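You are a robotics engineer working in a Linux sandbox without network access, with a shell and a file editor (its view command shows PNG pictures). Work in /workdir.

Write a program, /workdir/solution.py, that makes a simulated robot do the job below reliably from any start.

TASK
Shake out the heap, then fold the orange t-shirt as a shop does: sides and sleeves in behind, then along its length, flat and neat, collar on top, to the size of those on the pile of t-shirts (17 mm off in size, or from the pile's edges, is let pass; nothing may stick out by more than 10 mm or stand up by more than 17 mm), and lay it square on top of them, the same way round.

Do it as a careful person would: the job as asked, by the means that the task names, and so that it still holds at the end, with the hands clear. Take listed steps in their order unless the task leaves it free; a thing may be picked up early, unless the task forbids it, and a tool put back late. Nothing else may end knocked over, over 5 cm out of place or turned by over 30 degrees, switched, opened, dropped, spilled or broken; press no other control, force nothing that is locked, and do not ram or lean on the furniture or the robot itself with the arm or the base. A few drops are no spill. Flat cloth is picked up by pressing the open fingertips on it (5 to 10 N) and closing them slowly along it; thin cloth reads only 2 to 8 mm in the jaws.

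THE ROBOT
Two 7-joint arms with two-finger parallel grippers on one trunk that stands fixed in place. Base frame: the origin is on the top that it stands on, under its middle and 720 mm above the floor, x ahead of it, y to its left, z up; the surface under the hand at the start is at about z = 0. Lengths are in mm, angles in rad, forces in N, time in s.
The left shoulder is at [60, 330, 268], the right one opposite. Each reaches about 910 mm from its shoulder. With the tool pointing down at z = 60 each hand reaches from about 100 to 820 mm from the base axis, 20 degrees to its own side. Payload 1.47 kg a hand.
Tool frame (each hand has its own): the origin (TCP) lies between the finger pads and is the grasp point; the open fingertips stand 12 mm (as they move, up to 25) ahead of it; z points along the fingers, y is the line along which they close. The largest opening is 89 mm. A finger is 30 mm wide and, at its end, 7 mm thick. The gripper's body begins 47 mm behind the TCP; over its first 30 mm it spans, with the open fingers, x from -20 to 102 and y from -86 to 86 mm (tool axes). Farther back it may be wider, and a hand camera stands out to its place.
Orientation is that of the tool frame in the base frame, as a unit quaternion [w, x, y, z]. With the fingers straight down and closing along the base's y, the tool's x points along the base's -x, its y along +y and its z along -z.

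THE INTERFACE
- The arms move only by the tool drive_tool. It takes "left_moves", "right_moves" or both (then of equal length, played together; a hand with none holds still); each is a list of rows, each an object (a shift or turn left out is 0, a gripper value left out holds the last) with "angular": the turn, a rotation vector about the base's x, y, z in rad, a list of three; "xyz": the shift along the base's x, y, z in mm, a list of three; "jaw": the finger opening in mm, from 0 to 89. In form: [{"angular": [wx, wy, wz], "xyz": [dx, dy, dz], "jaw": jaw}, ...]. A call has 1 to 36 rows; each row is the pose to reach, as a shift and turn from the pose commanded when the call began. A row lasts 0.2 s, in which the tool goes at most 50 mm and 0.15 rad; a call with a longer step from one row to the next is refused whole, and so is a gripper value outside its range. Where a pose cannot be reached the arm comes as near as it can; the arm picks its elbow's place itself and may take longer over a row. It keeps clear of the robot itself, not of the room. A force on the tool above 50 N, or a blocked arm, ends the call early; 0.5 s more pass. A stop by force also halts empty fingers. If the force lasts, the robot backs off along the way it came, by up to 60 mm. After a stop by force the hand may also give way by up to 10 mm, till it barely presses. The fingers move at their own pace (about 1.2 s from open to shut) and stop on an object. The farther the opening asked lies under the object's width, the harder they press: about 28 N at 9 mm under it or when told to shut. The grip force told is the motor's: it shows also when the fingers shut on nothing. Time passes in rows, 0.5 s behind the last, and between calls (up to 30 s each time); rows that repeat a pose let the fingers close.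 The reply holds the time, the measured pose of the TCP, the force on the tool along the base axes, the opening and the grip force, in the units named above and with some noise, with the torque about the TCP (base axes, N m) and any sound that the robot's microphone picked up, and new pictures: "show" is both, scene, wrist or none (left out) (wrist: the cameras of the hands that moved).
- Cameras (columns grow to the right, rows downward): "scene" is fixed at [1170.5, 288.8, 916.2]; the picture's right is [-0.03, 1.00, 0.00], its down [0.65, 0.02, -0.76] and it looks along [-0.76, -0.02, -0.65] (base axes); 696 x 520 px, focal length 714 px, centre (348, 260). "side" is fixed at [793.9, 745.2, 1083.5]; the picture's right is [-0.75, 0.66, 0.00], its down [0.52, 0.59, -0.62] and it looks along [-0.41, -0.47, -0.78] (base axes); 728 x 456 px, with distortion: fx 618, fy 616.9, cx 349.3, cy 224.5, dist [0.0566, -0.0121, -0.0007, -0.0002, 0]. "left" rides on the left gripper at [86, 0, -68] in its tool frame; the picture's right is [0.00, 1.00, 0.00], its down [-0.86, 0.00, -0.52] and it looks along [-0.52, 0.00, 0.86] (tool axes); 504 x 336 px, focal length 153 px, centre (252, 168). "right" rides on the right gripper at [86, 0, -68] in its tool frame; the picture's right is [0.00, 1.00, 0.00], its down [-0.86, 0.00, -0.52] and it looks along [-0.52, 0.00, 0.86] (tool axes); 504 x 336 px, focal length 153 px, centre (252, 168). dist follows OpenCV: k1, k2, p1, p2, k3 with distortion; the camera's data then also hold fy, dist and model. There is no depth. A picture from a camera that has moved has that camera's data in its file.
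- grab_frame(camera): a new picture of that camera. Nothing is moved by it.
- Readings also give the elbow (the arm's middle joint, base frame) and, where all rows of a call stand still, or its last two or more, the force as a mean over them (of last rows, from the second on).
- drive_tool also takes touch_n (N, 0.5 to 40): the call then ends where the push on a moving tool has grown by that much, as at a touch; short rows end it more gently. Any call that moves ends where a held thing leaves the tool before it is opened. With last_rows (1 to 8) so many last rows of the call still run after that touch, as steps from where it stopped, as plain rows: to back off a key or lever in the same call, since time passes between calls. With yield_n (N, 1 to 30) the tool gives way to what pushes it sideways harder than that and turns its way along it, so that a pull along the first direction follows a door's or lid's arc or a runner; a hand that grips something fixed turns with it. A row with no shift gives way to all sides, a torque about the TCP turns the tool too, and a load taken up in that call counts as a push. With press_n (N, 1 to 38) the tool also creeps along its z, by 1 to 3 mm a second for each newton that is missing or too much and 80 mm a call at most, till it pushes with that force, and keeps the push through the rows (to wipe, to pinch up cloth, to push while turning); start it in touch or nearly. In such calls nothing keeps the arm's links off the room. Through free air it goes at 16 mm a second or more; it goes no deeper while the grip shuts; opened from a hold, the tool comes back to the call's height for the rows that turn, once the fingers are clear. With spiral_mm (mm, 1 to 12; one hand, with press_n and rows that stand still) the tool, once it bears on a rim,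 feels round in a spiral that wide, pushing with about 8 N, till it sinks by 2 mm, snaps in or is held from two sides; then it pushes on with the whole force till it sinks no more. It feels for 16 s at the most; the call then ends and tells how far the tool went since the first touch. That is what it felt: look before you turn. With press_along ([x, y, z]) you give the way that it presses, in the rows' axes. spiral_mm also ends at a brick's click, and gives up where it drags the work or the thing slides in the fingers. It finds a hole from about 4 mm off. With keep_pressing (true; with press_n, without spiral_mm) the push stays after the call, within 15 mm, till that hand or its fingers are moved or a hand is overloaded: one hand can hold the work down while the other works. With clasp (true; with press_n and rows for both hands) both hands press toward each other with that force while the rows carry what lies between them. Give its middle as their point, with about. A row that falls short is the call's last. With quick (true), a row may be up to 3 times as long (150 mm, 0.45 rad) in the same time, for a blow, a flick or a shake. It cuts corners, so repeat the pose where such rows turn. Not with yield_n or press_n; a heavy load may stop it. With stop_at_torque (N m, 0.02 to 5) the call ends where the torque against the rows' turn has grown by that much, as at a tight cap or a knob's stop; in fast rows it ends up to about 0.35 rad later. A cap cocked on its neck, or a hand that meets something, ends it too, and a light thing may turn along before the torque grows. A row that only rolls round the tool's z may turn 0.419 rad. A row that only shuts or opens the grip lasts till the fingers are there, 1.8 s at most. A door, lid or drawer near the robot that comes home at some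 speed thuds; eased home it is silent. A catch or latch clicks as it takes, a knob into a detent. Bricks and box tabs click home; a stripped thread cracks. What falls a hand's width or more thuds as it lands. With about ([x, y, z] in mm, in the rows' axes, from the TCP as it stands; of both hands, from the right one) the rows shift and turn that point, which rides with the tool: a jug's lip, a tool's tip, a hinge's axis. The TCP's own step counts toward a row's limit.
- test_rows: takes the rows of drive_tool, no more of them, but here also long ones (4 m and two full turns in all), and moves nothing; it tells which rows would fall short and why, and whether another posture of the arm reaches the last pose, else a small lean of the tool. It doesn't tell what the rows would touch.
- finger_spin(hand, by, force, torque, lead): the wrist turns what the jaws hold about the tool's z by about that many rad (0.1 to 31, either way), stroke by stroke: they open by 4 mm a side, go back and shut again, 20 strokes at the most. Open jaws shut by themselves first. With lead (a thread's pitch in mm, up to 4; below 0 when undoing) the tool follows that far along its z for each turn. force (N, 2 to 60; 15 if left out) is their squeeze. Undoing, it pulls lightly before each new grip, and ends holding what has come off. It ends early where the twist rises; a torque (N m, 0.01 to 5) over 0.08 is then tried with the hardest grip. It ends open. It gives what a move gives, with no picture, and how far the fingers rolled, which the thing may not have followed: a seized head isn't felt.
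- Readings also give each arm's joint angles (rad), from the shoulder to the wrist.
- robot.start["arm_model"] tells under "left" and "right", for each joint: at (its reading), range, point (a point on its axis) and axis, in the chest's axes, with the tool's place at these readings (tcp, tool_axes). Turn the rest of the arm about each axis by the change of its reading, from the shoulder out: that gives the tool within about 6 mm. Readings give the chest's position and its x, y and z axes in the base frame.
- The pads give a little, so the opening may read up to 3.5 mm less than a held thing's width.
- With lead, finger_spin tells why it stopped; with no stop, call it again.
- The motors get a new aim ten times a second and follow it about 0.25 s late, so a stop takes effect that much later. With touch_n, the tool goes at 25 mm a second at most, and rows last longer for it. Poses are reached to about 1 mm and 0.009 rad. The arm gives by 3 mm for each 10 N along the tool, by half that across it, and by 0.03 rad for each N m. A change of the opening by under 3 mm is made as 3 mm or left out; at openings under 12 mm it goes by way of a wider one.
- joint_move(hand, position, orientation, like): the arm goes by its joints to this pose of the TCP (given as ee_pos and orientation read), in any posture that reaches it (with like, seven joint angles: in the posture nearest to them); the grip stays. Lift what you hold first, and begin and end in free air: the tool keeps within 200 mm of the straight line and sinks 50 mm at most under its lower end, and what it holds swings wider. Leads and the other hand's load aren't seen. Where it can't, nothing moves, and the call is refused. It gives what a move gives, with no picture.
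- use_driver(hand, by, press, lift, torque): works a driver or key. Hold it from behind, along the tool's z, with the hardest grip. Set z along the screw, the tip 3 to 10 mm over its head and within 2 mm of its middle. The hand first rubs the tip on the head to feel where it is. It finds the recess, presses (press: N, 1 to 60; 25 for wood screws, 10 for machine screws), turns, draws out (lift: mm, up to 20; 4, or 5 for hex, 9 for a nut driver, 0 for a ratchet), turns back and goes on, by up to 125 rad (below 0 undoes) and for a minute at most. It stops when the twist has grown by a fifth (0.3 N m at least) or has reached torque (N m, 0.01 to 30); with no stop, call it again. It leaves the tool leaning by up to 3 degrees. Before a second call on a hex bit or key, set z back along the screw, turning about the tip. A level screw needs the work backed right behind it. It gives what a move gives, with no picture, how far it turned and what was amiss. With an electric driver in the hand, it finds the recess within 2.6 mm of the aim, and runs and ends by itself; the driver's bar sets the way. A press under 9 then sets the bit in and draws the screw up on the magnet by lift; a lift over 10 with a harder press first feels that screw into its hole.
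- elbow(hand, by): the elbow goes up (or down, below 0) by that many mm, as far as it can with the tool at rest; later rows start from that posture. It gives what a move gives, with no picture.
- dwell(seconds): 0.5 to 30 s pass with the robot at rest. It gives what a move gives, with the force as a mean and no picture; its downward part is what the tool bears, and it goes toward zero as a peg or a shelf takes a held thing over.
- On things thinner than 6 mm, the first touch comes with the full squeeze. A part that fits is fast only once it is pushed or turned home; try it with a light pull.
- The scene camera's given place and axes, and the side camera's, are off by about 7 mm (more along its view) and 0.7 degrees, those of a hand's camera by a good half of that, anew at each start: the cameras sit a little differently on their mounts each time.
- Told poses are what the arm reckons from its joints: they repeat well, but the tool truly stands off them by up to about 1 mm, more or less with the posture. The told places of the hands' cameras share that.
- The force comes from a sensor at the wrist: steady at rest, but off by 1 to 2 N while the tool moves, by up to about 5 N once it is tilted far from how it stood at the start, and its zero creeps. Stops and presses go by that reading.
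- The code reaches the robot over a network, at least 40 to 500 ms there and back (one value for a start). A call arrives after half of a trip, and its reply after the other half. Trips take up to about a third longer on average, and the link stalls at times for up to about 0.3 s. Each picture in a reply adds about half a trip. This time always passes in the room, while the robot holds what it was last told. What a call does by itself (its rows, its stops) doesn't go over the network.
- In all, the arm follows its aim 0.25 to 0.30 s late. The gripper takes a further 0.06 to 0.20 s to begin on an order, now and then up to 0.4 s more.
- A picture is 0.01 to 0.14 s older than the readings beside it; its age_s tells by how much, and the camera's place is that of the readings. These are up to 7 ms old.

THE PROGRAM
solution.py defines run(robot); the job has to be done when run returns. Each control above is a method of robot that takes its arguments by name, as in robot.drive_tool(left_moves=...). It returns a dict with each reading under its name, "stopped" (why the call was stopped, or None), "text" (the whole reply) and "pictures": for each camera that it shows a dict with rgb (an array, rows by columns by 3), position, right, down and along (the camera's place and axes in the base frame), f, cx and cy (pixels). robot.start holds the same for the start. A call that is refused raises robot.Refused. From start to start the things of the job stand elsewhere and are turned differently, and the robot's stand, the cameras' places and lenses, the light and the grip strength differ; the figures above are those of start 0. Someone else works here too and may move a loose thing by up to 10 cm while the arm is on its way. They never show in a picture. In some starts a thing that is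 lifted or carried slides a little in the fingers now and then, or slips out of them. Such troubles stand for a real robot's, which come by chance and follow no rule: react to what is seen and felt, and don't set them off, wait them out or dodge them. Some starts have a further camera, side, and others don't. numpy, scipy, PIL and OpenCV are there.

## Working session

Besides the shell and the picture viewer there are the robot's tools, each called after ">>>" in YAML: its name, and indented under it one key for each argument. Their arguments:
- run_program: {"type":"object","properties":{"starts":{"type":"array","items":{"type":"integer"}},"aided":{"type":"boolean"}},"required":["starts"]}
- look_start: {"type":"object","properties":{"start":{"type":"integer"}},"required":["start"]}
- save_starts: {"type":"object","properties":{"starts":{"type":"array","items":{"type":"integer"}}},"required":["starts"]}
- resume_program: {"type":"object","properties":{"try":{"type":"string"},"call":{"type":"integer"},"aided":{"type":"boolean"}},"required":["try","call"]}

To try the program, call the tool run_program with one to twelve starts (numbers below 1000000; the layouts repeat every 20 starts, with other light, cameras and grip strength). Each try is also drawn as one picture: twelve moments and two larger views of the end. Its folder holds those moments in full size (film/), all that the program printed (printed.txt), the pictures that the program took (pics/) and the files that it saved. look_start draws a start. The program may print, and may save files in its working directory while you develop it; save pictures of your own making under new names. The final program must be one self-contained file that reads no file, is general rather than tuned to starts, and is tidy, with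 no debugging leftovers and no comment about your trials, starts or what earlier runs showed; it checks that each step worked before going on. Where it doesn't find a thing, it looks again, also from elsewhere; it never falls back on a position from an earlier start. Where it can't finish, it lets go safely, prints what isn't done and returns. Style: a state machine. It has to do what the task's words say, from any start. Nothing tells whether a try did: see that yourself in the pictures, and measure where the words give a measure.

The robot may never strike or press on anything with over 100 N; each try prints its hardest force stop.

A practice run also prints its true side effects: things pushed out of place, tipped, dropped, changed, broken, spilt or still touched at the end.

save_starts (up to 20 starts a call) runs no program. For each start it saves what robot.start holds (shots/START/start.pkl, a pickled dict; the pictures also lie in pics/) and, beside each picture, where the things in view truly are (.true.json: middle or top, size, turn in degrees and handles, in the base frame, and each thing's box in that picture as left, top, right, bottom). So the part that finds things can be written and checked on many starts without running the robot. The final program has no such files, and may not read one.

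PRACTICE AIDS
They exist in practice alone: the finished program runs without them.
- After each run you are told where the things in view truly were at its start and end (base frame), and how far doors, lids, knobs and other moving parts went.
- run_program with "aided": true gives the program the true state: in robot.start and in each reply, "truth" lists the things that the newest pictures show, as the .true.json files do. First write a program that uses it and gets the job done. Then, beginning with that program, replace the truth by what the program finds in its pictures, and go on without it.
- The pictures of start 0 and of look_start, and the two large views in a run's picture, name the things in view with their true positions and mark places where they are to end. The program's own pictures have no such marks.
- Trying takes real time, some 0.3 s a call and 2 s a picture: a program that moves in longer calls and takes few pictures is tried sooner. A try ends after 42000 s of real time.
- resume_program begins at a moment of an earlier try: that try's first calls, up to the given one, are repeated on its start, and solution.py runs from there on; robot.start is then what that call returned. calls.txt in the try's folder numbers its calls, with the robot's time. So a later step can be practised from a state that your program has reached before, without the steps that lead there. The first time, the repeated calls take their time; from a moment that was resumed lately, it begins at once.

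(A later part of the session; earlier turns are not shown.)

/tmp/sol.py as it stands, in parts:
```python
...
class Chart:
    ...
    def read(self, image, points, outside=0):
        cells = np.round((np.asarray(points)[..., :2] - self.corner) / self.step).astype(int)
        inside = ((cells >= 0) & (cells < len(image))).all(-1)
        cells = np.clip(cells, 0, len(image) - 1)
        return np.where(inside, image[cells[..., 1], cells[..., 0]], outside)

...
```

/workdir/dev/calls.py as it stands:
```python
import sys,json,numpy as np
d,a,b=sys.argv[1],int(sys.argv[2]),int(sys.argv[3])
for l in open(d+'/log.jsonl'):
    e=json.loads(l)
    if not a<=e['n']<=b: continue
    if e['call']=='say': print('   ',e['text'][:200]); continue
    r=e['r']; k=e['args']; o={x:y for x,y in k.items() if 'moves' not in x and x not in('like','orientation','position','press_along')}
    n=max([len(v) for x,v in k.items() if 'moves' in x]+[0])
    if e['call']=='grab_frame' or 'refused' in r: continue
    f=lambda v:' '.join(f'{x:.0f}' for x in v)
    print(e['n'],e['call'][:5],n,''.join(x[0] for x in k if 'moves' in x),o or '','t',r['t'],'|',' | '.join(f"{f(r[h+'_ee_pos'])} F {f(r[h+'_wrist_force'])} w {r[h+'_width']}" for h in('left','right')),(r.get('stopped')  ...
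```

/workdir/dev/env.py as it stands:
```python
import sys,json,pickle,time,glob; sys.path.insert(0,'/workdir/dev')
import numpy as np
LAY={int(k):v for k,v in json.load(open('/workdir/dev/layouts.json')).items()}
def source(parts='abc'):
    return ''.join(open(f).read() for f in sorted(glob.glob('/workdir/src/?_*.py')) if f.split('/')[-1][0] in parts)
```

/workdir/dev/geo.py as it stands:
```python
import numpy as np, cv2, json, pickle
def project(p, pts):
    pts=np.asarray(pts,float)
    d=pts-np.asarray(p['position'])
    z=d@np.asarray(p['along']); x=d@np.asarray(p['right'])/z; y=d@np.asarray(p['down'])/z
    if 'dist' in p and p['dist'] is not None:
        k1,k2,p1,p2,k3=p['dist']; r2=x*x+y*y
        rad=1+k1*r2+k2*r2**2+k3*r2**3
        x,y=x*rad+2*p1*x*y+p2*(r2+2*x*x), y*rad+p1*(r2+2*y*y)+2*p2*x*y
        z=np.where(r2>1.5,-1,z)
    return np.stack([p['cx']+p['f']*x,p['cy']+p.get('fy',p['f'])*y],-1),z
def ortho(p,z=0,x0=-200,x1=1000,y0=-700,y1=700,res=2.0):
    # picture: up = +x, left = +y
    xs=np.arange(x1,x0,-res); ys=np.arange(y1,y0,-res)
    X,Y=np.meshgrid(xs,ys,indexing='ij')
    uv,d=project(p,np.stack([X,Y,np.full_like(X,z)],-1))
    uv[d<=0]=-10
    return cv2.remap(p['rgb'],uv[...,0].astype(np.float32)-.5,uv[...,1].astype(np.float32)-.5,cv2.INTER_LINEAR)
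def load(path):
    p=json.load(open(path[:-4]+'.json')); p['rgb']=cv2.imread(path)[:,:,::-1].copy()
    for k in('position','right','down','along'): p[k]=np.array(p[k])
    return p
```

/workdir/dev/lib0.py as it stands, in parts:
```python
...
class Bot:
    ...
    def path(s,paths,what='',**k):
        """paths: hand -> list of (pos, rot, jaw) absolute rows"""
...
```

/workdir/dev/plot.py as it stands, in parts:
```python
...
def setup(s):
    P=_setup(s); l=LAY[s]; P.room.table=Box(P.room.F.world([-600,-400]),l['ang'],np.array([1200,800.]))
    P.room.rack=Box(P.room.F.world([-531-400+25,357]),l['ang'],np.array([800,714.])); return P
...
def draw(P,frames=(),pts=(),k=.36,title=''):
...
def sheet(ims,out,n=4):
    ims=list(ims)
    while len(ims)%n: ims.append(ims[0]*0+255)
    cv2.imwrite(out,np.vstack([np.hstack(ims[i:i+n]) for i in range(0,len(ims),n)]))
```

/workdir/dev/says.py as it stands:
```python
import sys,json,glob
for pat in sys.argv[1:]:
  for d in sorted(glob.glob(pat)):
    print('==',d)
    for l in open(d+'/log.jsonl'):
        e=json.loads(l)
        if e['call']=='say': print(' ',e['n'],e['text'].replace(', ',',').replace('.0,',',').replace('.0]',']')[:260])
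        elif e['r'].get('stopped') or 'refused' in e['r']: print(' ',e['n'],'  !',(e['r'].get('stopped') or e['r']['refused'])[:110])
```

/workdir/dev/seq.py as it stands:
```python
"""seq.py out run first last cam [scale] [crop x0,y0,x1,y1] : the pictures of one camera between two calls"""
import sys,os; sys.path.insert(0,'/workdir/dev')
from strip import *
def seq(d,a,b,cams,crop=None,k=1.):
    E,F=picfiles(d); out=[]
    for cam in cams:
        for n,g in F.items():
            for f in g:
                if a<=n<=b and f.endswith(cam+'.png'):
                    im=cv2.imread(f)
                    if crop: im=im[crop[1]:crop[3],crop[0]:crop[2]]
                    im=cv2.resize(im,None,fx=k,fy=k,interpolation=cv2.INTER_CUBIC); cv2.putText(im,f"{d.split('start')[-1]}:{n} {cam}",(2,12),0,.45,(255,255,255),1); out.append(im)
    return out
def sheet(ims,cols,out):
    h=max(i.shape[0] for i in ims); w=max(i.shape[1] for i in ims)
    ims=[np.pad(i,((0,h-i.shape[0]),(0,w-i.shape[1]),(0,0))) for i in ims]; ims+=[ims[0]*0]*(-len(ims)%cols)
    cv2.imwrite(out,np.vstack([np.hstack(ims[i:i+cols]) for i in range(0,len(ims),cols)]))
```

View /workdir/view/a.png

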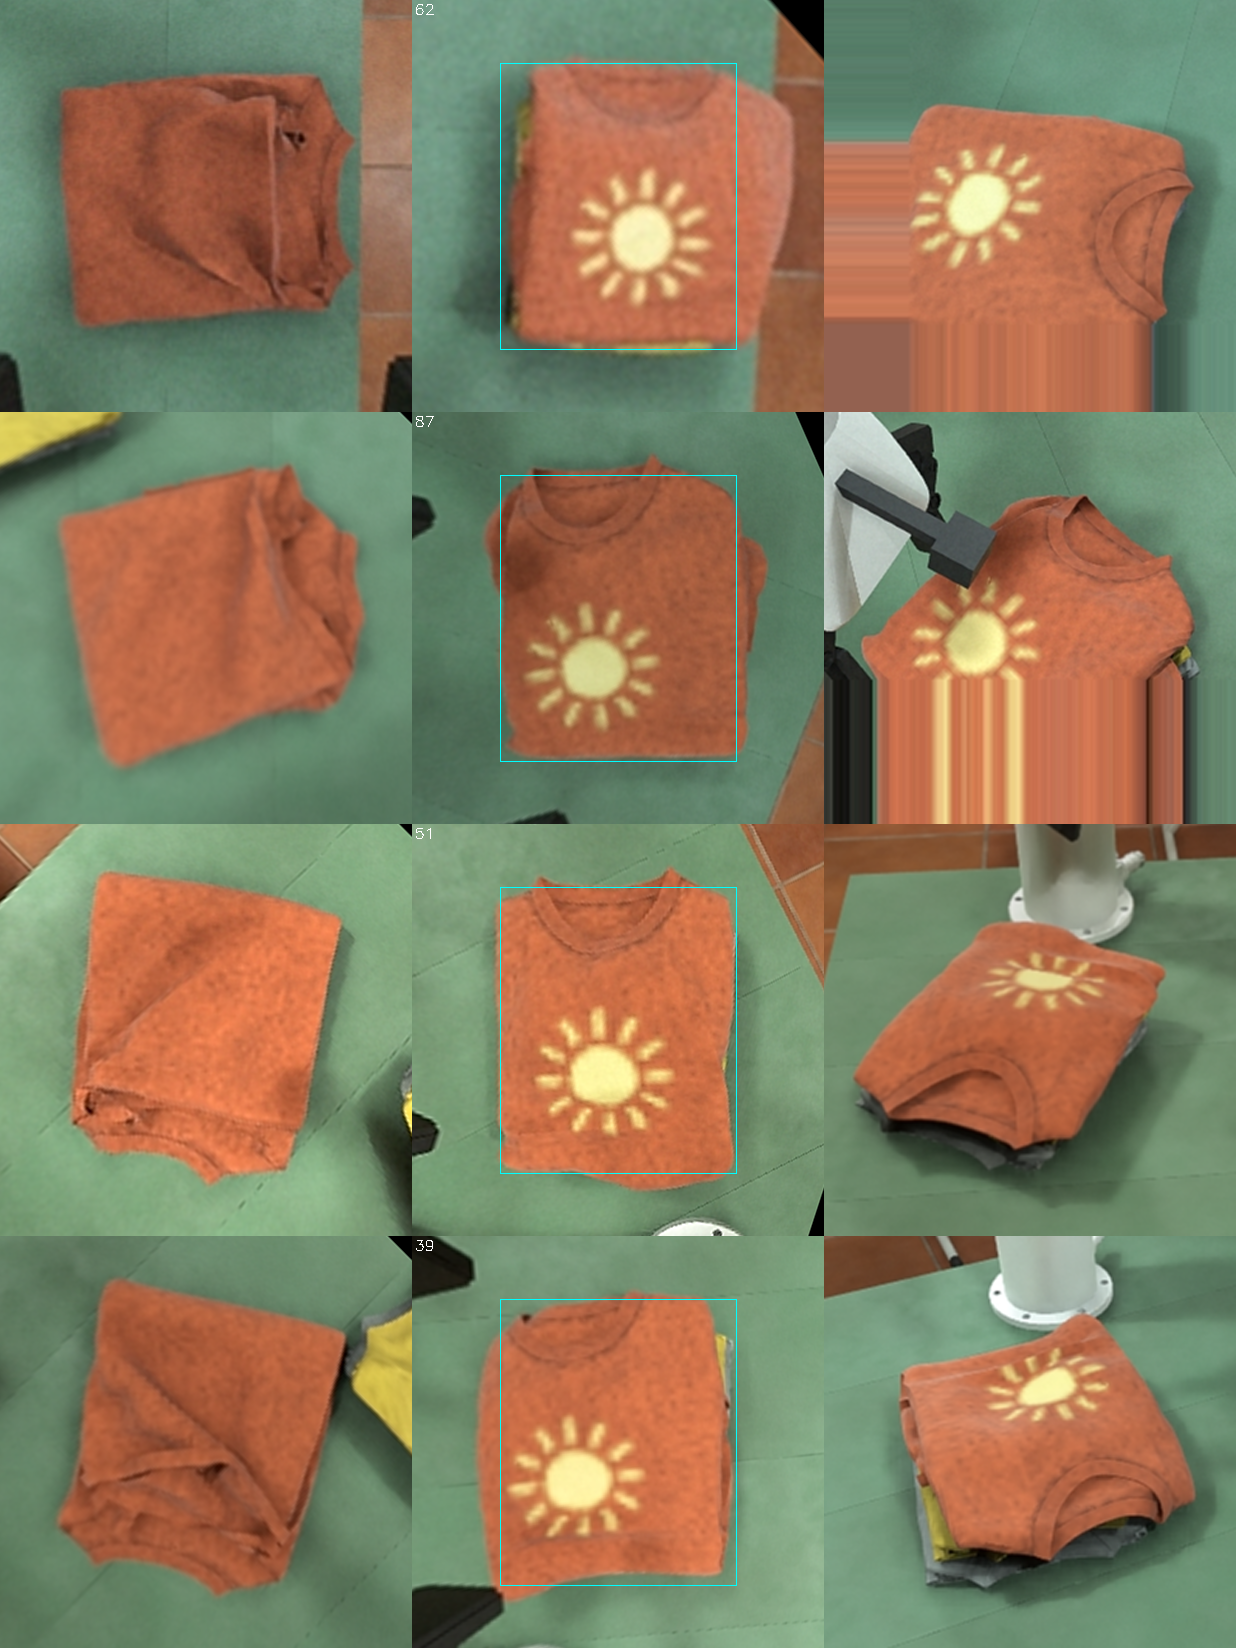

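```bash
cd /workdir; for s in 67 55 48 30 25 49 33 26; do python3 dev/says.py "runs/012_start$s" | grep -v -E "TEST None|stopped in row .* force on the tool changed|SCAN|STATE|SIDE|JOB|JAWS|LOOK|20 square" | awk '!seen[$0]++' | cut -c1-200 | head -34; done
```

```text
== runs/012_start67
  24 PLAN 2/5 lr l:room 2@3.0 from [[752,332],[600,205]] to [[336,125],[597,-165]] lean/pitch [[0,0.49,-0,0],[-0,0,0,0]]
  45 PLAN 10/58 lr  from [[216,-73],[409,-265]] to [[76,-105],[186,-354]] lean/pitch [[0,0,-0.21,0.14],[0,-0.06,-0.36,0.27]]
  66 fit_body {'origin': [112.8,-240.1],'angle': 26.6,'width': 324,'reach': 433.4}
  69 TRUE sides0 [[11,155,2],[-4,-161,2],[317,168,1],[293,-178,1],[424,-19,2]] top 31.0 open 0.93
  69 PLAN 12/2 lr  from [[204,-356],[452,-299]] to [[160,-266],[354,-102]] lean/pitch [[0,-0.01,0.36,-0.27],[0,0,0.74,-0.24]]
  90 fit_strip {'origin': [113.3,-246.6],'angle': 27.2,'width': 183,'reach': 434.8}
  93 TRUE sides1 [[15,161,2],[6,-51,30],[321,171,1],[287,-15,24],[422,-19,3]] top 32.0 open 0.71
  93 PLAN 11/3 rl  from [[71,-99],[318,56]] to [[122,-199],[392,-88]] lean/pitch [[0,-0.42,-0.7,0.01],[0,0,-0.7,-0.03]]
  111 fit_strip {'origin': [106.9,-246.2],'angle': 28,'width': -199.1,'reach': 438.4}
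  114 TRUE sides2 [[18,37,18],[5,-55,24],[325,18,24],[287,-36,29],[426,-26,4]] top 30.0 open 0.57
  114 HALF variant 1 drag 0.0
  114 PLAN -28/5 lr l:room -2@1.0 r:joint -6@1.0 r:self -28@0.8 arms -11@0.0 from [[96,-172],[149,-310]] to [[430,6],[499,-124]] lean/pitch [[-0.07,0.41,0.27,0.22],[-0.17,0.36,0.27,-0.23]]
  114 SETBACK fold_length the hands have no room to take the shirt there
== runs/012_start55
  24 PLAN 8/-8 lr  from [[349,67],[547,48]] to [[85,-75],[475,-75]] lean/pitch [[0,-0,0,-0],[0,-0,0,-0]]
  47 PLAN 5/118 lr  from [[123,116],[404,113]] to [[491,216],[491,-66]] lean/pitch [[0,-0.07,0.35,-0.18],[0,-0.02,0.44,-0.03]]
  68 fit_body {'origin': [506.9,73.4],'angle': -179,'width': 323,'reach': 431.0}
  71 TRUE sides0 [[-2,161,9],[7,-160,1],[303,147,1],[312,-174,9],[418,-1,2]] top 31.0 open 0.93
  71 PLAN 6/3 rl  from [[480,-73],[213,-104]] to [[478,29],[210,52]] lean/pitch [[0,0,0.45,0],[0,-0.21,0.7,0]]
  90 fit_strip {'origin': [511.4,78.5],'angle': -177.6,'width': 183,'reach': 432.8}
  93 TRUE sides1 [[1,26,19],[8,-155,1],[307,59,23],[312,-177,9],[422,-6,2]] top 35.0 open 0.74
  93 PLAN 12/6 rl  from [[451,216],[207,267]] to [[454,126],[216,55]] lean/pitch [[0,0,-0.7,0],[0,0,-0.7,0]]
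  113 fit_strip {'origin': [516.7,81.8],'angle': -177.1,'width': 193.1,'reach': 437.8}
  116 TRUE sides2 [[7,30,19],[4,-46,24],[321,76,22],[313,-23,15],[426,-4,2]] top 37.0 open 0.55
  116 HALF variant 2 drag 0.0
  116 PLAN -15/34 rl r:post -15@8.0 r:room -14@9.0 arms -1@8.0 from [[494,13],[488,148]] to [[127,-6],[120,129]] lean/pitch [[-0.1,0.6,0.15,0.01],[-0.1,-0.1,0.16,-0.48]]
  116 SETBACK fold_length the hands have no room to take the shirt there
== runs/012_start48
  24 PLAN 19/10 lr  from [[426,3],[621,-20]] to [[95,109],[385,-152]] lean/pitch [[0,-0,0,-0],[0,-0.01,0,-0]]
  45 PLAN 11/98 lr  from [[251,236],[463,53]] to [[501,201],[443,-73]] lean/pitch [[0,0,0.45,-0],[0,-0.06,0.32,-0.16]]
  67 fit_body {'origin': [484.6,59.1],'angle': 171.2,'width': 327,'reach': 430.2}
  70 TRUE sides0 [[11,157,7],[4,-164,1],[321,184,12],[298,-215,1],[419,-17,2]] top 32.0 open 0.93
  70 PLAN 8/1 rl  from [[434,-73],[123,-75]] to [[447,14],[151,109]] lean/pitch [[0,-0,0.7,0],[0,-0,0.7,0]]
  88 fit_strip {'origin': [489.7,49.1],'angle': 172.8,'width': 183,'reach': 435.4}
  91 TRUE sides1 [[17,29,17],[4,-173,1],[326,-16,9],[298,-232,1],[425,-38,2]] top 24.0 open 0.8
  91 PLAN 9/7 rl  from [[454,204],[221,314]] to [[440,95],[187,47]] lean/pitch [[0,-0.18,-0.45,0],[0,-0.19,-0.44,0.02]]
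  110 fit_strip {'origin': [491.8,37.8],'angle': 171.4,'width': 179.3,'reach': 438.8}
  113 TRUE sides2 [[21,30,17],[0,-26,30],[291,26,13],[326,-7,7],[426,-42,2]] top 43.0 open 0.51
  113 HALF variant 3 drag 0.0
  113 PLAN -51/7 rl r:post -51@6.0 r:room -50@9.0 l:post 3@8.0 arms -35@6.0 from [[459,-19],[485,95]] to [[83,37],[101,153]] lean/pitch [[-0.04,0.56,0.44,0.48],[0.16,0.33,-0.24,0.42]]
  113 SETBACK fold_length the hands have no room to take the shirt there
== runs/012_start30
  24 PLAN 12/0 lr  from [[423,33],[616,5]] to [[85,-69],[473,-110]] lean/pitch [[0,-0,0,-0],[0,-0.01,0,-0]]
  46 PLAN 12/106 lr  from [[141,125],[419,84]] to [[531,142],[473,-133]] lean/pitch [[0,-0.07,0.27,-0.01],[0,-0.04,0.41,0.02]]
  67 fit_body {'origin': [517.9,-9.2],'angle': 169.1,'width': 320,'reach': 429.0}
  70 TRUE sides0 [[7,159,4],[5,-156,2],[312,154,1],[316,-197,6],[418,-4,2]] top 49.0 open 0.91
  70 PLAN 6/1 rl  from [[463,-138],[169,-121]] to [[478,-55],[200,38]] lean/pitch [[0,0.2,0.7,0],[0,0.2,0.7,0]]
  91 fit_strip {'origin': [519,-16.5],'angle': 169.1,'width': 183,'reach': 433.4}
  94 TRUE sides1 [[5,40,13],[8,-163,2],[313,37,23],[318,-204,6],[422,-13,2]] top 43.0 open 0.77
  94 PLAN 19/1 rl  from [[516,127],[247,244]] to [[499,37],[205,28]] lean/pitch [[0,0,-0.45,0],[0,0,-0.45,0]]
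  113 fit_strip {'origin': [524.2,-13.2],'angle': 170.3,'width': 188.9,'reach': 433.4}
  116 TRUE sides2 [[11,45,13],[7,-29,14],[319,61,16],[308,4,13],[424,-18,2]] top 44.0 open 0.54
  116 HALF variant 0 drag 0.0
  116 PLAN -27/6 rl r:post -27@8.0 r:room -17@9.0 arms 2@8.0 from [[485,-74],[510,57]] to [[129,-13],[152,118]] lean/pitch [[-0.12,0.04,0.16,-0.08],[-0.1,-0.38,0.13,-0.62]]
  116 SETBACK fold_length the hands have no room to take the shirt there
== runs/012_start25
  21 square_up {'origin': [366,-212.4],'angle': 54.7,'size': [216.4,177.4],'top': 0.0}
  21 square_up {'origin': [366,-212.4],'angle': 54.8,'size': [216.4,177.4],'top': 0.0}
  25 PLAN 1/-9 lr l:self 1@6.5 from [[455,-16],[651,-12]] to [[8,135],[269,-155]] lean/pitch [[-0,0,-0.03,0.21],[0,-0,0.01,-0.29]]
  46 PLAN 4/60 lr  from [[168,224],[352,24]] to [[476,186],[504,-85]] lean/pitch [[0,-0.01,0.47,-0.28],[0,-0.06,0.39,-0.1]]
  66 fit_body {'origin': [509,48.9],'angle': -171.3,'width': 323,'reach': 425.4}
  69 TRUE sides0 [[10,155,12],[-6,-154,2],[296,155,6],[317,-195,9],[415,-5,2]] top 53.0 open 0.89
  69 PLAN 3/3 lr r:pile 3@1.0 from [[501,-98],[235,-165]] to [[486,0],[212,-16]] lean/pitch [[0,0.18,0.67,0.08],[0,0.4,-0.44,0]]
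  88 fit_strip {'origin': [512.5,42.8],'angle': -172.6,'width': 183,'reach': 429.4}
  91 TRUE sides1 [[23,31,16],[0,-162,2],[288,37,35],[324,-195,9],[419,-8,6]] top 42.0 open 0.75
  91 PLAN 4/3 rl  from [[463,190],[174,200]] to [[478,75],[201,-9]] lean/pitch [[0,-0.24,0.38,0.04],[0,-0.01,-0.45,0]]
  102   ! stopped in row 18 (left hand): the held thing left the tool; the commanded pose is now the measured one
  106 SLIPPED
  112 fit_strip {'origin': [516,34.6],'angle': -176.7,'width': 201.2,'reach': 429.0}
  115 TRUE sides2 [[22,24,16],[11,-47,22],[292,60,33],[305,-61,19],[419,6,2]] top 37.0 open 0.56
  115 HALF variant 0 drag 70.0
  115 PLAN 9/7 rl  from [[498,-19],[481,97]] to [[204,-36],[198,81]] lean/pitch [[0.1,-0.23,0.02,-0.01],[-0.05,0.11,0.23,-0.5]]
  115 SETBACK fold_length the arms have no clear way
== runs/012_start49
  23 PLAN 18/-1 lr  from [[395,84],[583,30]] to [[79,98],[395,-131]] lean/pitch [[0,-0,0,-0],[0,-0.01,0,-0]]
  44 PLAN 6/97 lr  from [[452,68],[217,226]] to [[525,164],[438,-105]] lean/pitch [[0,-0.13,-0.47,0.19],[0,-0.48,-0.32,0.08]]
  66 fit_body {'origin': [513.1,25.3],'angle': 161.3,'width': 323,'reach': 434.8}
  66 PLAN -11/110 lr l:post -11@6.9 r:joint 1@7.0 from [[531,164],[448,-102]] to [[14,168],[128,-87]] lean/pitch [[0,-0.03,-0.19,0.21],[0,-0.12,-0.07,0.32]]
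  66 SETBACK spread the hands have no room to take the shirt there
  70 PLAN -11/110 lr l:post -11@6.9 r:joint 1@7.0 from [[531,165],[449,-102]] to [[14,168],[128,-88]] lean/pitch [[0,-0.03,-0.2,0.21],[0,-0.12,-0.07,0.32]]
  70 SETBACK spread the hands have no room to take the shirt there
  72 PLAN -12/109 lr l:post -12@6.9 r:room 4@10.0 from [[532,165],[447,-102]] to [[14,168],[128,-88]] lean/pitch [[0,-0.03,-0.17,0.24],[0,-0.09,-0.07,0.3]]
  72 SETBACK spread the hands have no room to take the shirt there
  74 PLAN -12/109 lr l:post -12@6.9 r:joint 4@7.0 from [[531,166],[447,-102]] to [[14,169],[128,-88]] lean/pitch [[0,-0.03,-0.19,0.23],[0,-0.08,-0.07,0.31]]
  74 SETBACK spread the hands have no room to take the shirt there
  76 PLAN -11/109 lr l:post -11@6.9 r:room 3@10.0 from [[531,165],[448,-104]] to [[14,169],[128,-88]] lean/pitch [[0,-0.03,-0.17,0.24],[0,-0.06,-0.07,0.29]]
  76 SETBACK spread the hands have no room to take the shirt there
  78 PLAN -13/109 lr l:post -13@6.9 r:room -2@10.0 from [[531,166],[448,-103]] to [[14,169],[128,-88]] lean/pitch [[0,-0.03,-0.34,0.09],[0,-0.1,-0.08,0.31]]
  78 SETBACK spread the hands have no room to take the shirt there
== runs/012_start33
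  24 PLAN 26/-24 lr  from [[465,-189],[595,-338]] to [[521,297],[602,-85]] lean/pitch [[0,0,0,0],[0,-0,0,-0]]
  45 PLAN 11/-23 lr  from [[313,197],[621,-79]] to [[521,297],[602,-85]] lean/pitch [[0,0,0,0],[0,-0,0,-0]]
  66 PLAN 16/-26 lr  from [[534,320],[578,-104]] to [[264,477],[183,95]] lean/pitch [[0,0,0,0],[0,-0,0,-0]]
  86 PLAN 30/-24 lr  from [[254,503],[178,76]] to [[264,477],[183,95]] lean/pitch [[0,0,0,0],[0,-0,0,-0]]
  107 PLAN 30/-25 lr  from [[262,502],[198,68]] to [[264,477],[183,95]] lean/pitch [[0,0,0,0],[0,-0,0,-0]]
  127 out of time
== runs/012_start26
  24 PLAN 18/25 lr  from [[318,57],[515,39]] to [[110,34],[400,-227]] lean/pitch [[0,-0,0,-0],[0,-0,0,-0]]
  46 PLAN 14/115 lr  from [[254,170],[472,-5]] to [[546,93],[432,-163]] lean/pitch [[0,0,0.45,-0],[0,0,-0.45,0]]
  67 fit_body {'origin': [501.5,-57.3],'angle': 150,'width': 322,'reach': 432.4}
  70 TRUE sides0 [[4,148,5],[25,-169,7],[288,194,4],[337,-141,7],[417,49,2]] top 51.0 open 0.91
  70 PLAN 3/4 lr l:pile 3@1.0 from [[403,-167],[132,-86]] to [[453,-81],[247,113]] lean/pitch [[0,-0.46,0.59,-0.22],[0,0.49,-0.54,-0]]
  90 fit_strip {'origin': [511.5,-70.9],'angle': 150.4,'width': 183,'reach': 439.8}
  93 TRUE sides1 [[23,20,32],[32,-176,5],[308,3,12],[341,-152,7],[426,34,2]] top 32.0 open 0.71
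  93 PLAN 9/48 lr  from [[479,115],[288,251]] to [[429,26],[214,120]] lean/pitch [[0,-0.33,-0.45,0],[0,0.17,0.46,0.03]]
  113 fit_strip {'origin': [512.8,-73.7],'angle': 150.5,'width': 184.2,'reach': 441.0}
  116 TRUE sides2 [[26,21,31],[37,-25,28],[309,7,12],[328,-45,20],[429,33,2]] top 40.0 open 0.52
  116 HALF variant 3 drag 70.0
  116 PLAN 12/1 rl  from [[477,-112],[517,-7]] to [[195,48],[250,144]] lean/pitch [[-0.1,0.31,0.71,0.24],[-0.1,-0.32,0.67,-0.42]]
  137 square_up {'origin': [241.5,-189.1],'angle': 38.4,'size': [220,179],'top': 0.0}
  137 square_up {'origin': [241.5,-189.2],'angle': 38.5,'size': [220,179.1],'top': 0.0}
  140 square_up {'origin': [276.6,67.5],'angle': 156.5,'size': [236.9,194.3],'top': 0.0}
  143 TRUE packet [[46,17,12],[41,-27,15],[-6,16,14],[10,-39,18],[108,36,2]] top 41.0 open 0.29
  143 STACK end 1 lean 0.45
  143 PLAN -58/2 lr l:joint -58@6.0 r:room -58@6.0 arms -33@2.0 from [[240,159],[178,35]] to [[253,-92],[345,-195]] lean/pitch [[0.25,-0.18,-0.42,-0.18],[0.26,0.38,-0.45,0.22]]
  143 SETBACK stack the hands have no room to take the shirt there
  146 square_up {'origin': [241.1,-189.9],'angle': 38.5,'size': [219.4,178.5],'top': 0.0}
  146 square_up {'origin': [241,-189.8],'angle': 38.5,'size': [219.4,178.4],'top': 0.0}
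  149 square_up {'origin': [277,67],'angle': 156.6,'size': [236.4,194.6],'top': 0.0}
  152 TRUE packet [[47,17,12],[41,-28,15],[-6,16,14],[10,-39,18],[109,35,2]] top 41.0 open 0.29
  152 STACK end 1 lean 0.45
  152 PLAN -6/7 lr r:post -6@2.0 arms -5@0.8 from [[241,158],[177,35]] to [[252,-92],[346,-195]] lean/pitch [[0.29,0.25,-0.32,-0.2],[0.13,0.61,-0.25,0.33]]
  162   ! stopped in row 4 (left hand): the force on the tool passed its limit at 78 N (the readings are from after the 
  175 SLIPPED
  190 TRUE stacked [[17,160,2],[147,44,27],[-60,28,43],[-77,-37,89],[44,-102,52]] top 110.0 open 0.31
  197 PAT [[271,-79,39],[351,-191,40]] [np.float64(9.0),np.float64(9.0)]
  213 TRUE patted [[17,160,2],[147,44,27],[-58,28,43],[-77,-37,89],[44,-103,51]] top 110.0 open 0.31
```

```bash
cd /workdir; python3 dev/strip.py view/a.png 560 2.2 1:5 runs/012_start67 runs/012_start55 runs/012_start48 runs/012_start30; python3 dev/strip.py view/b.png 560 2.2 1:5 runs/012_start25 runs/012_start49 runs/012_start33; python3 -c "
import cv2,numpy as np
a=cv2.imread('/workdir/view/a.png');b=cv2.imread('/workdir/view/b.png');b=np.pad(b,((0,a.shape[0]-b.shape[0]),(0,0),(0,0)));cv2.imwrite('/workdir/view/a.png',np.hstack([a,b]))"
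```

```text
(no output)
```

View /workdir/view/a.png

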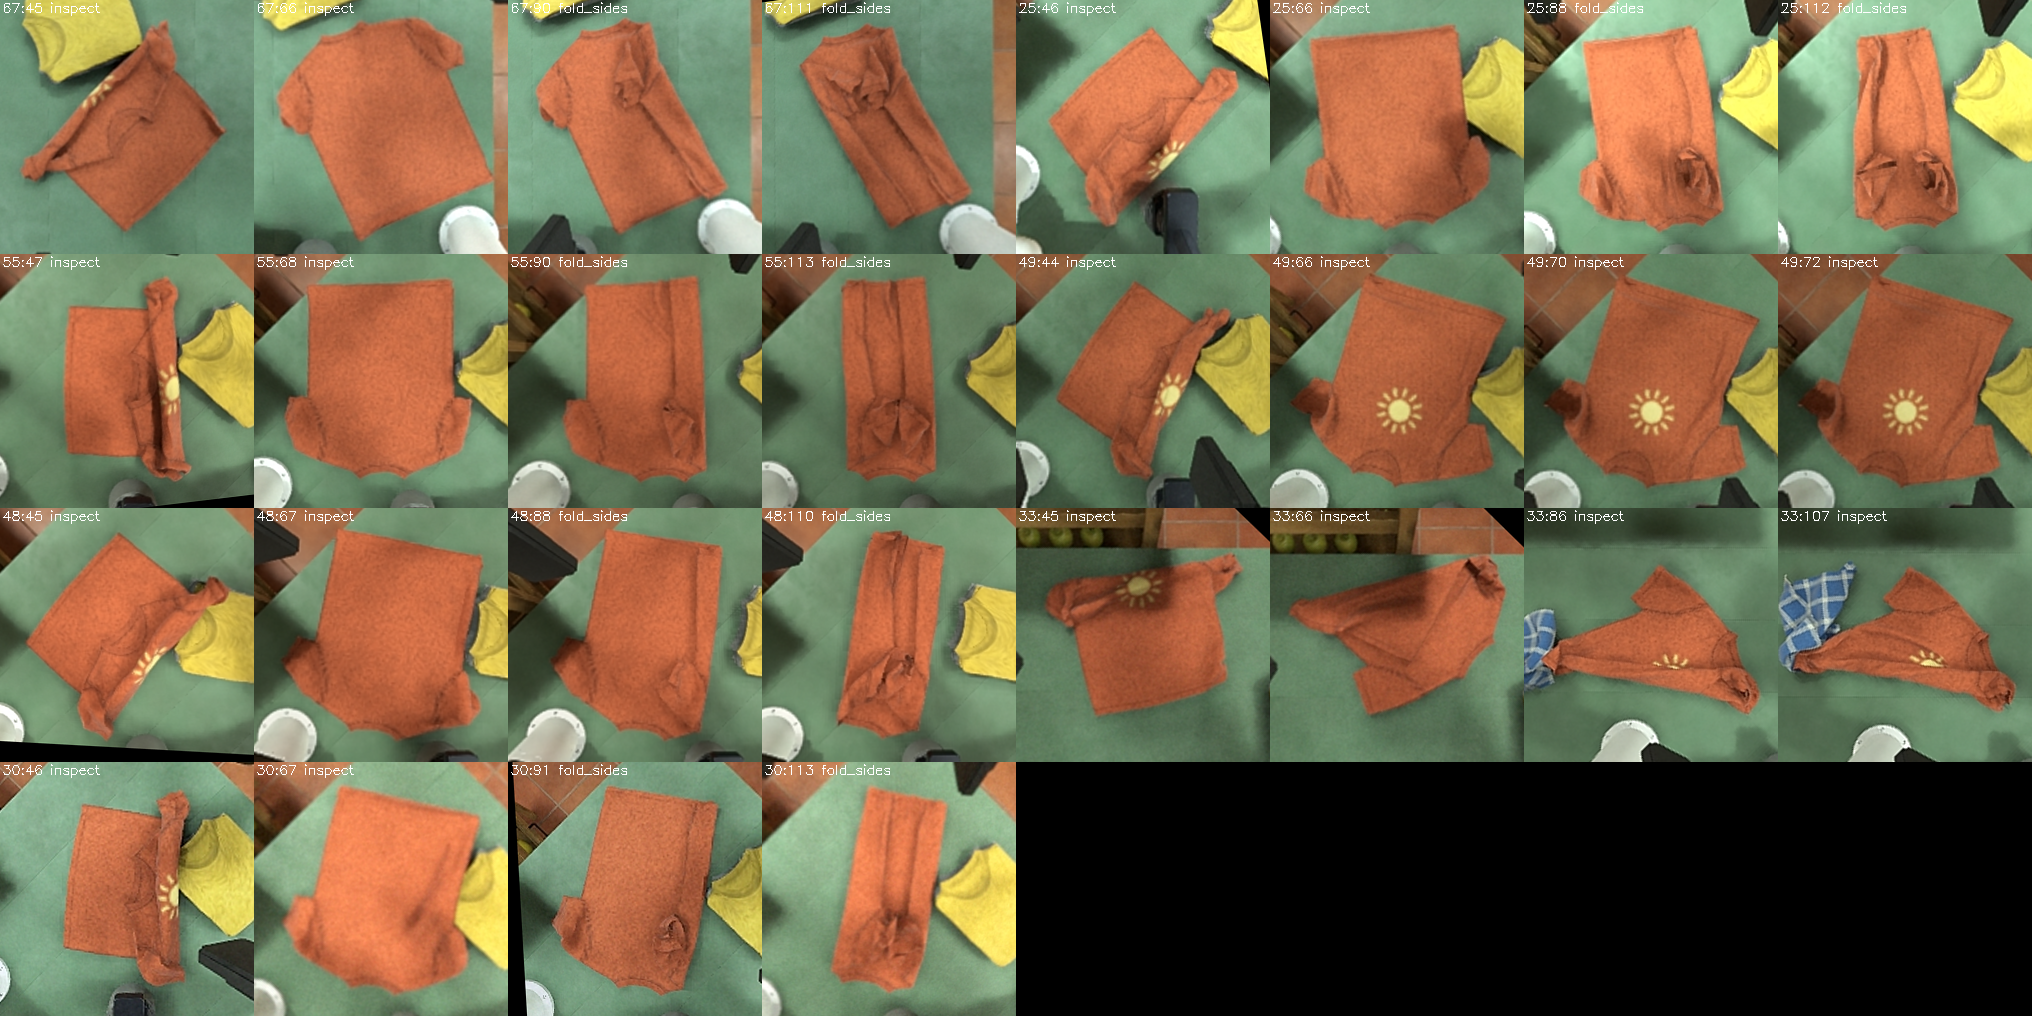

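```bash
cd /workdir; cat dev/study.py | head -50; cat > /tmp/p.py <<'EOF'
exec(open('/workdir/dev/plot.py').read())
sheet([draw(setup(s),title=str(s),k=.32) for s in range(20)],'/workdir/view/a.png',5)
EOF
python3 /tmp/p.py
```

```text
import sys; sys.path.insert(0,'dev')
from env import *; exec(source('abc'))
class Room:
    def __init__(s,l):
        s.F=Frame(np.array(l['corner']),l['ang'])
        s.table=Box(s.F.world([-800,-400]),l['ang'],np.array([1600,800.]))
        s.rack=Box(s.F.world([-520-400,400]),l['ang'],np.array([800,800.]))
    def furniture_distance(s,p): return s.rack.distance(p)
W,L,FW=318,440,189
def world(o,ang,a,b): return o+np.asarray(a)[...,None]*direction(ang)+np.asarray(b)[...,None]*left_of(direction(ang))
def lay(o,ang):
    return [track(key(world(o,ang,L+15,s*145),L,ang,free=1),key(world(o,ang,15,s*145),3,ang,free=1)) for s in(1,-1)]
def side(o,ang,s):
    out=[]
    for a,b in((20,148),(365,205)):
        h=b-94
        out.append(track(key(world(o,ang,a,s*b),60,ang+np.pi/2),key(world(o,ang,a,s*b),3,ang+np.pi/2),key(world(o,ang,a,s*94),h*.8,ang+np.pi/2),key(world(o,ang,a,s*(94-h)),10,ang+np.pi/2)))
    return out
def half(o,ang,D):
    return [track(key(world(o,ang,12,s*70),3,ang),key(world(o,ang,12-D,s*70),15,ang),key(world(o,ang,L/2-D,s*70),190,ang,free=1),key(world(o,ang,L-25-D,s*70),20,ang,free=1)) for s in(1,-1)]
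def packet(o,ang,D,pile):
    t=wrap(pile.angle-(ang+np.pi)); e=ang+t
    return [track(key(world(o,ang,L-20-D,s*70),3,ang),key(world(o,ang,L/2-D,s*70),230,ang,free=1),key(pile.world([-115,-s*70]),290,e,free=1),key(pile.world([100,-s*70]),50,e,free=1)) for s in(1,-1)]
def cloth_cost(o,ang,room,pile):
    def pts(A,B): 
        a,b=np.meshgrid(A,B); return world(o[:,None],ang[:,None],a.ravel(),b.ravel())
    def robot(p): return np.minimum(np.minimum(length(p-[60,330]),length(p-[60,-330]))-66,length(p-[5,0])-50)
    strip=pts(np.linspace(0,L,16),[-94,-30,30,94]); flap=pts(np.linspace(0,L-20,16),[-159,159]); sl=pts([300,360,420],[-225,225]); gr=np.concatenate([pts([20],[-148,148]),pts([365],[-200,200])],1)
    m=lambda x:np.maximum(x,0).max(1)
    hard=m(5-pile.distance(strip))+m(room.table.distance(strip)+10)+m(5-robot(np.concatenate([strip,flap,gr],1)))+m(room.table.distance(gr)+8)+m(25-pile.distance(gr))
    soft=.25*m(-pile.distance(flap))+.25*m(room.table.distance(flap))+.15*m(-pile.distance(sl))+.15*m(room.table.distance(sl))+.2*m(-robot(sl))
    return hard,soft

def why(P,plan):
    out=[]; B={}
    for h,q,f in zip(plan.hands,plan.postures,plan.turns):
        arm=P.arms[h]; b=arm.balls(q); B[h]=b; mv=arm.ball_link>=2; c,r,fi=b[:,mv],arm.radii[mv],arm.is_finger[mv]; bot=c[...,2]-r
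        g=dict(joint=arm.joint_room(q)-6,self=arm.self_gap(b)-15,post=ball_gap(c,r,*P.post)-12,room=np.maximum(P.room.furniture_distance(c)-r-10,bot-FURNITURE_TOP)[:,arm.ball_link[mv]>2].min(-1))
        gap=np.maximum(P.pile.distance(c)-r,bot-P.pile.top); g['pile']=np.where(fi,4*gap+40,2*gap-4).min(-1); g['table']=np.where(fi,np.inf,2*bot-4).min(-1)
        for k,v in g.items():
            if v.min()<10: i=v.argmin(); out.append(f"{h[0]}{int(f)} {k} {v.min():.0f}@{i}/{len(v)} p{np.round(arm.pose(q[i:i+1])[0][0]).tolist()} q{np.round(q[i],1).tolist()}".replace('.0,',',').replace(', ',','))
    for h in HANDS: B.setdefault(h,P.arms[h].balls(plan.starts[h]))
    v=P.between_arms(B)
    if v.min()<10: out.append(f'arms {v.min():.0f}@{v.argmin()}/{len(v)}')
    return f'{plan.margin:.0f} {[h[0]+str(int(f)) for h,f in zip(plan.hands,plan.turns)]} '+' ; '.join(out)
def setup(s):
    l=LAY[s]; d=pickle.load(open(f'shots/{s}/start.pkl','rb')); P=Planner(d); P.room=Room(l)
    c=(np.array(l['pile'])*.5+np.array(l['grey'])*.5); P.pile=Box(c,np.radians(l['pyaw']+90),np.array([235.,202]),42); return P
```

View /workdir/view/a.png

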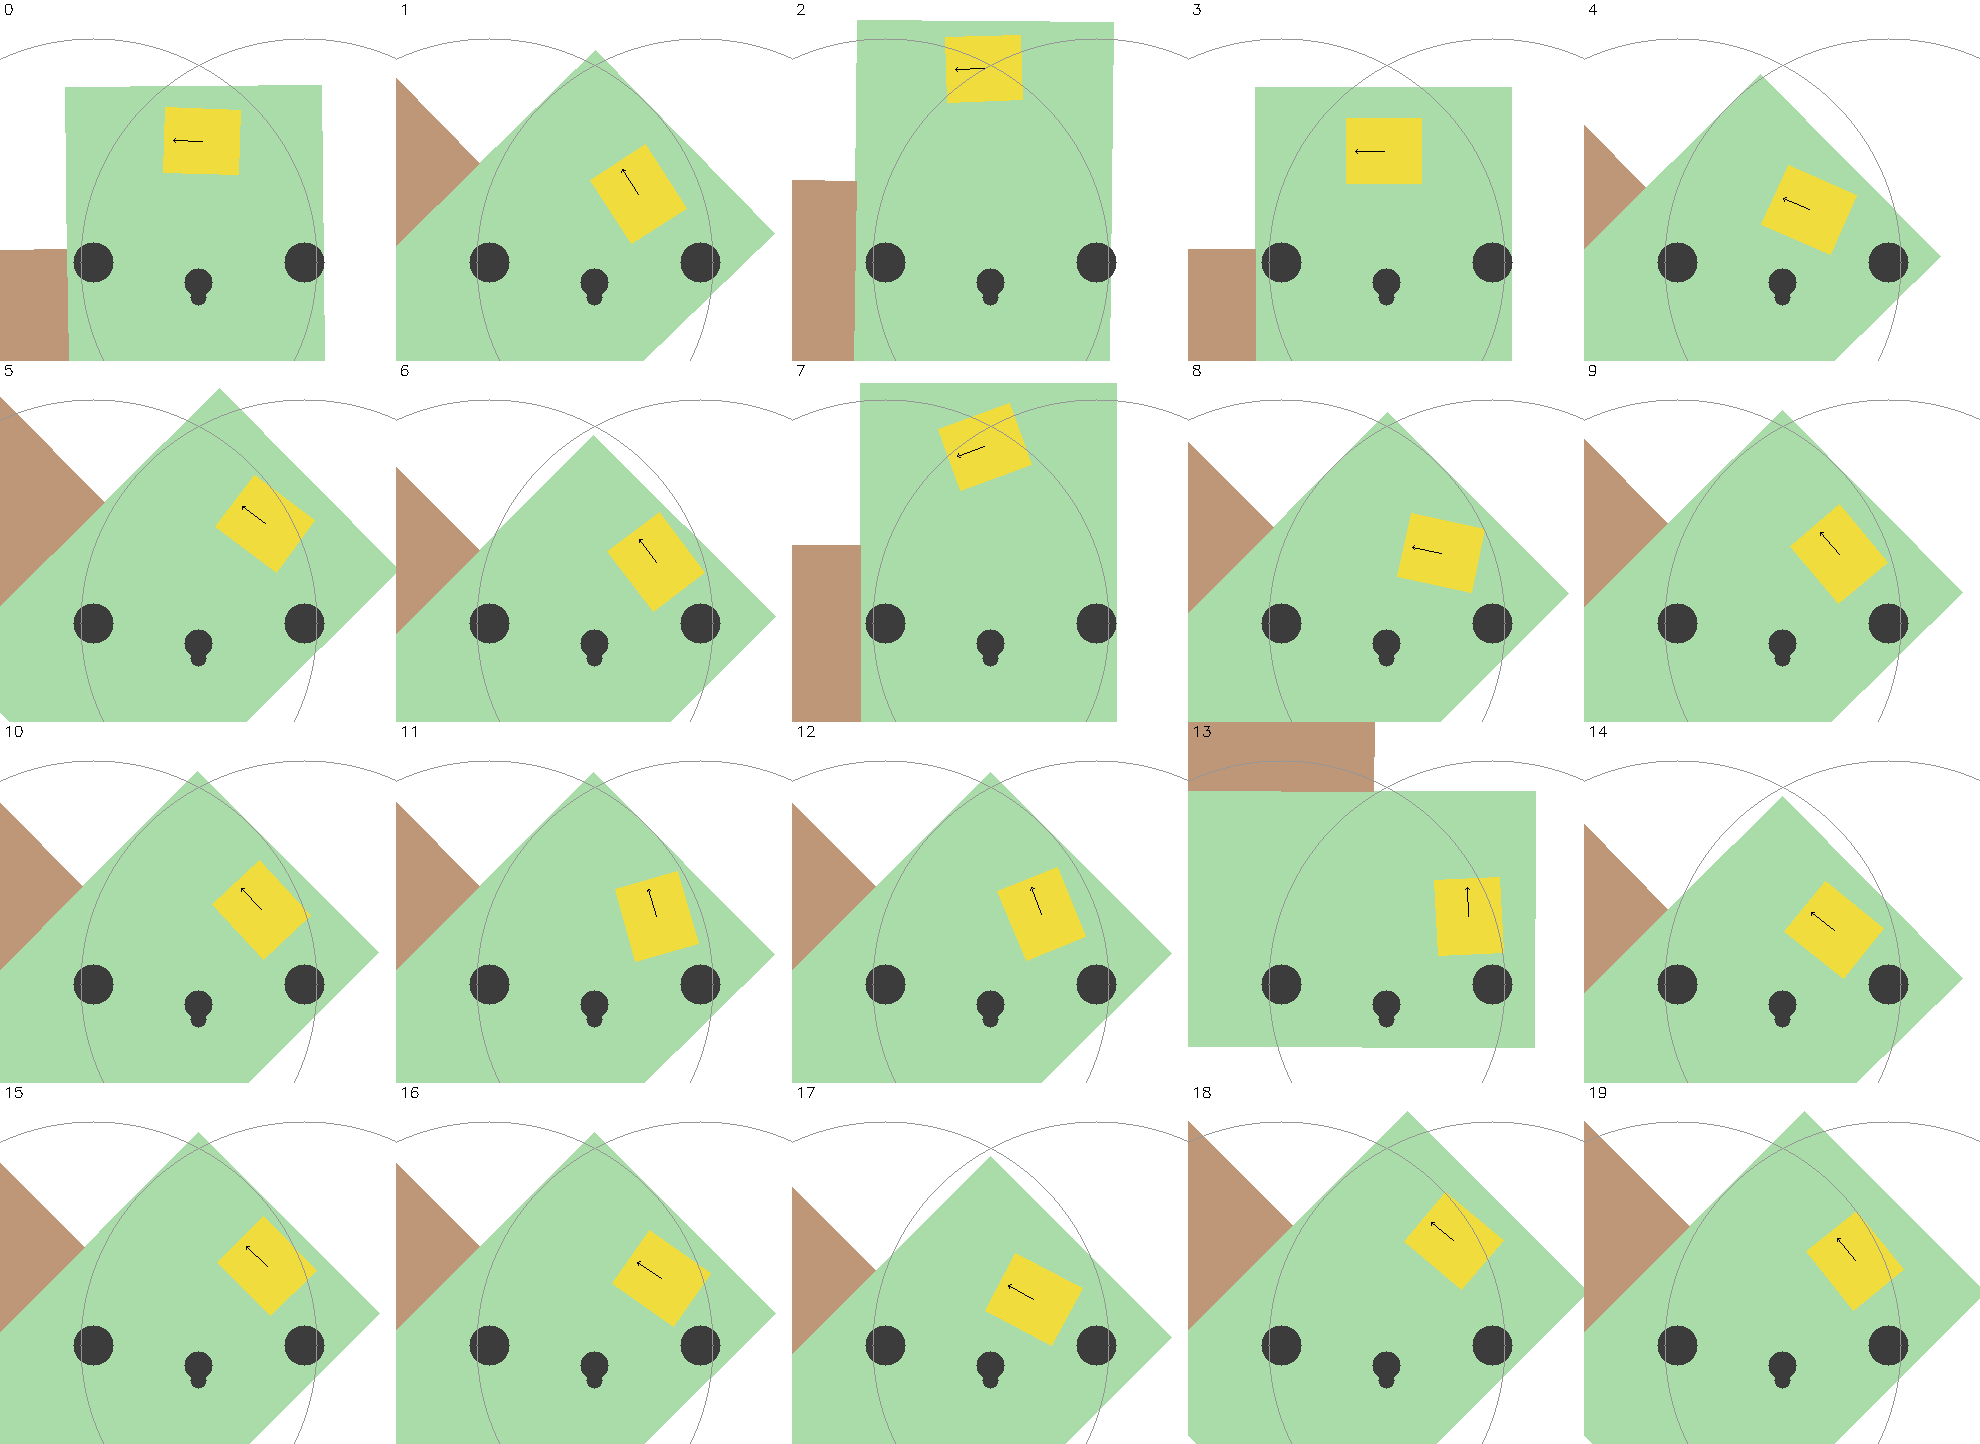

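```bash
cd /workdir; python3 - <<'EOF'
import sys; sys.path.insert(0,'dev')
from seq import *
ims=[]
for s,a,b in((62,121,125),(87,120,124),(51,128,132),(39,121,125)):
    for cam in('left','right'):
        r=seq(f'runs/012_start{s}',a,b,[cam],(110,60,400,300),1.25)[:5]; ims+=r+[r[0]*0]*(5-len(r))
sheet(ims[:20],5,'view/a.png'); sheet(ims[20:],5,'view/b.png')
EOF
python3 dev/calls.py runs/012_start62 114 126 | cut -c1-200
```

```text
114 joint 0  {'hand': 'right'} t 248.5 | 319 66 159 F 0 0 0 w 88.7 | 449 56 159 F -0 -0 -0 w 88.3 Traceback (most recent call last):
  File "/workdir/dev/calls.py", line 11, in <module>
    print(e['n'],e['call'][:5],n,''.join(x[0] for x in k if 'moves' in x),o or '','t',r['t'],'|',' | '.join(f"{f(r[h+'_ee_pos'])} F {f(r[h+'_wrist_force'])} w {r[h+'_width']}" for h in('left','right')),(r.get('stopped') or '')[:70])
                                                                                      ~^^^^^
KeyError: 't'
```

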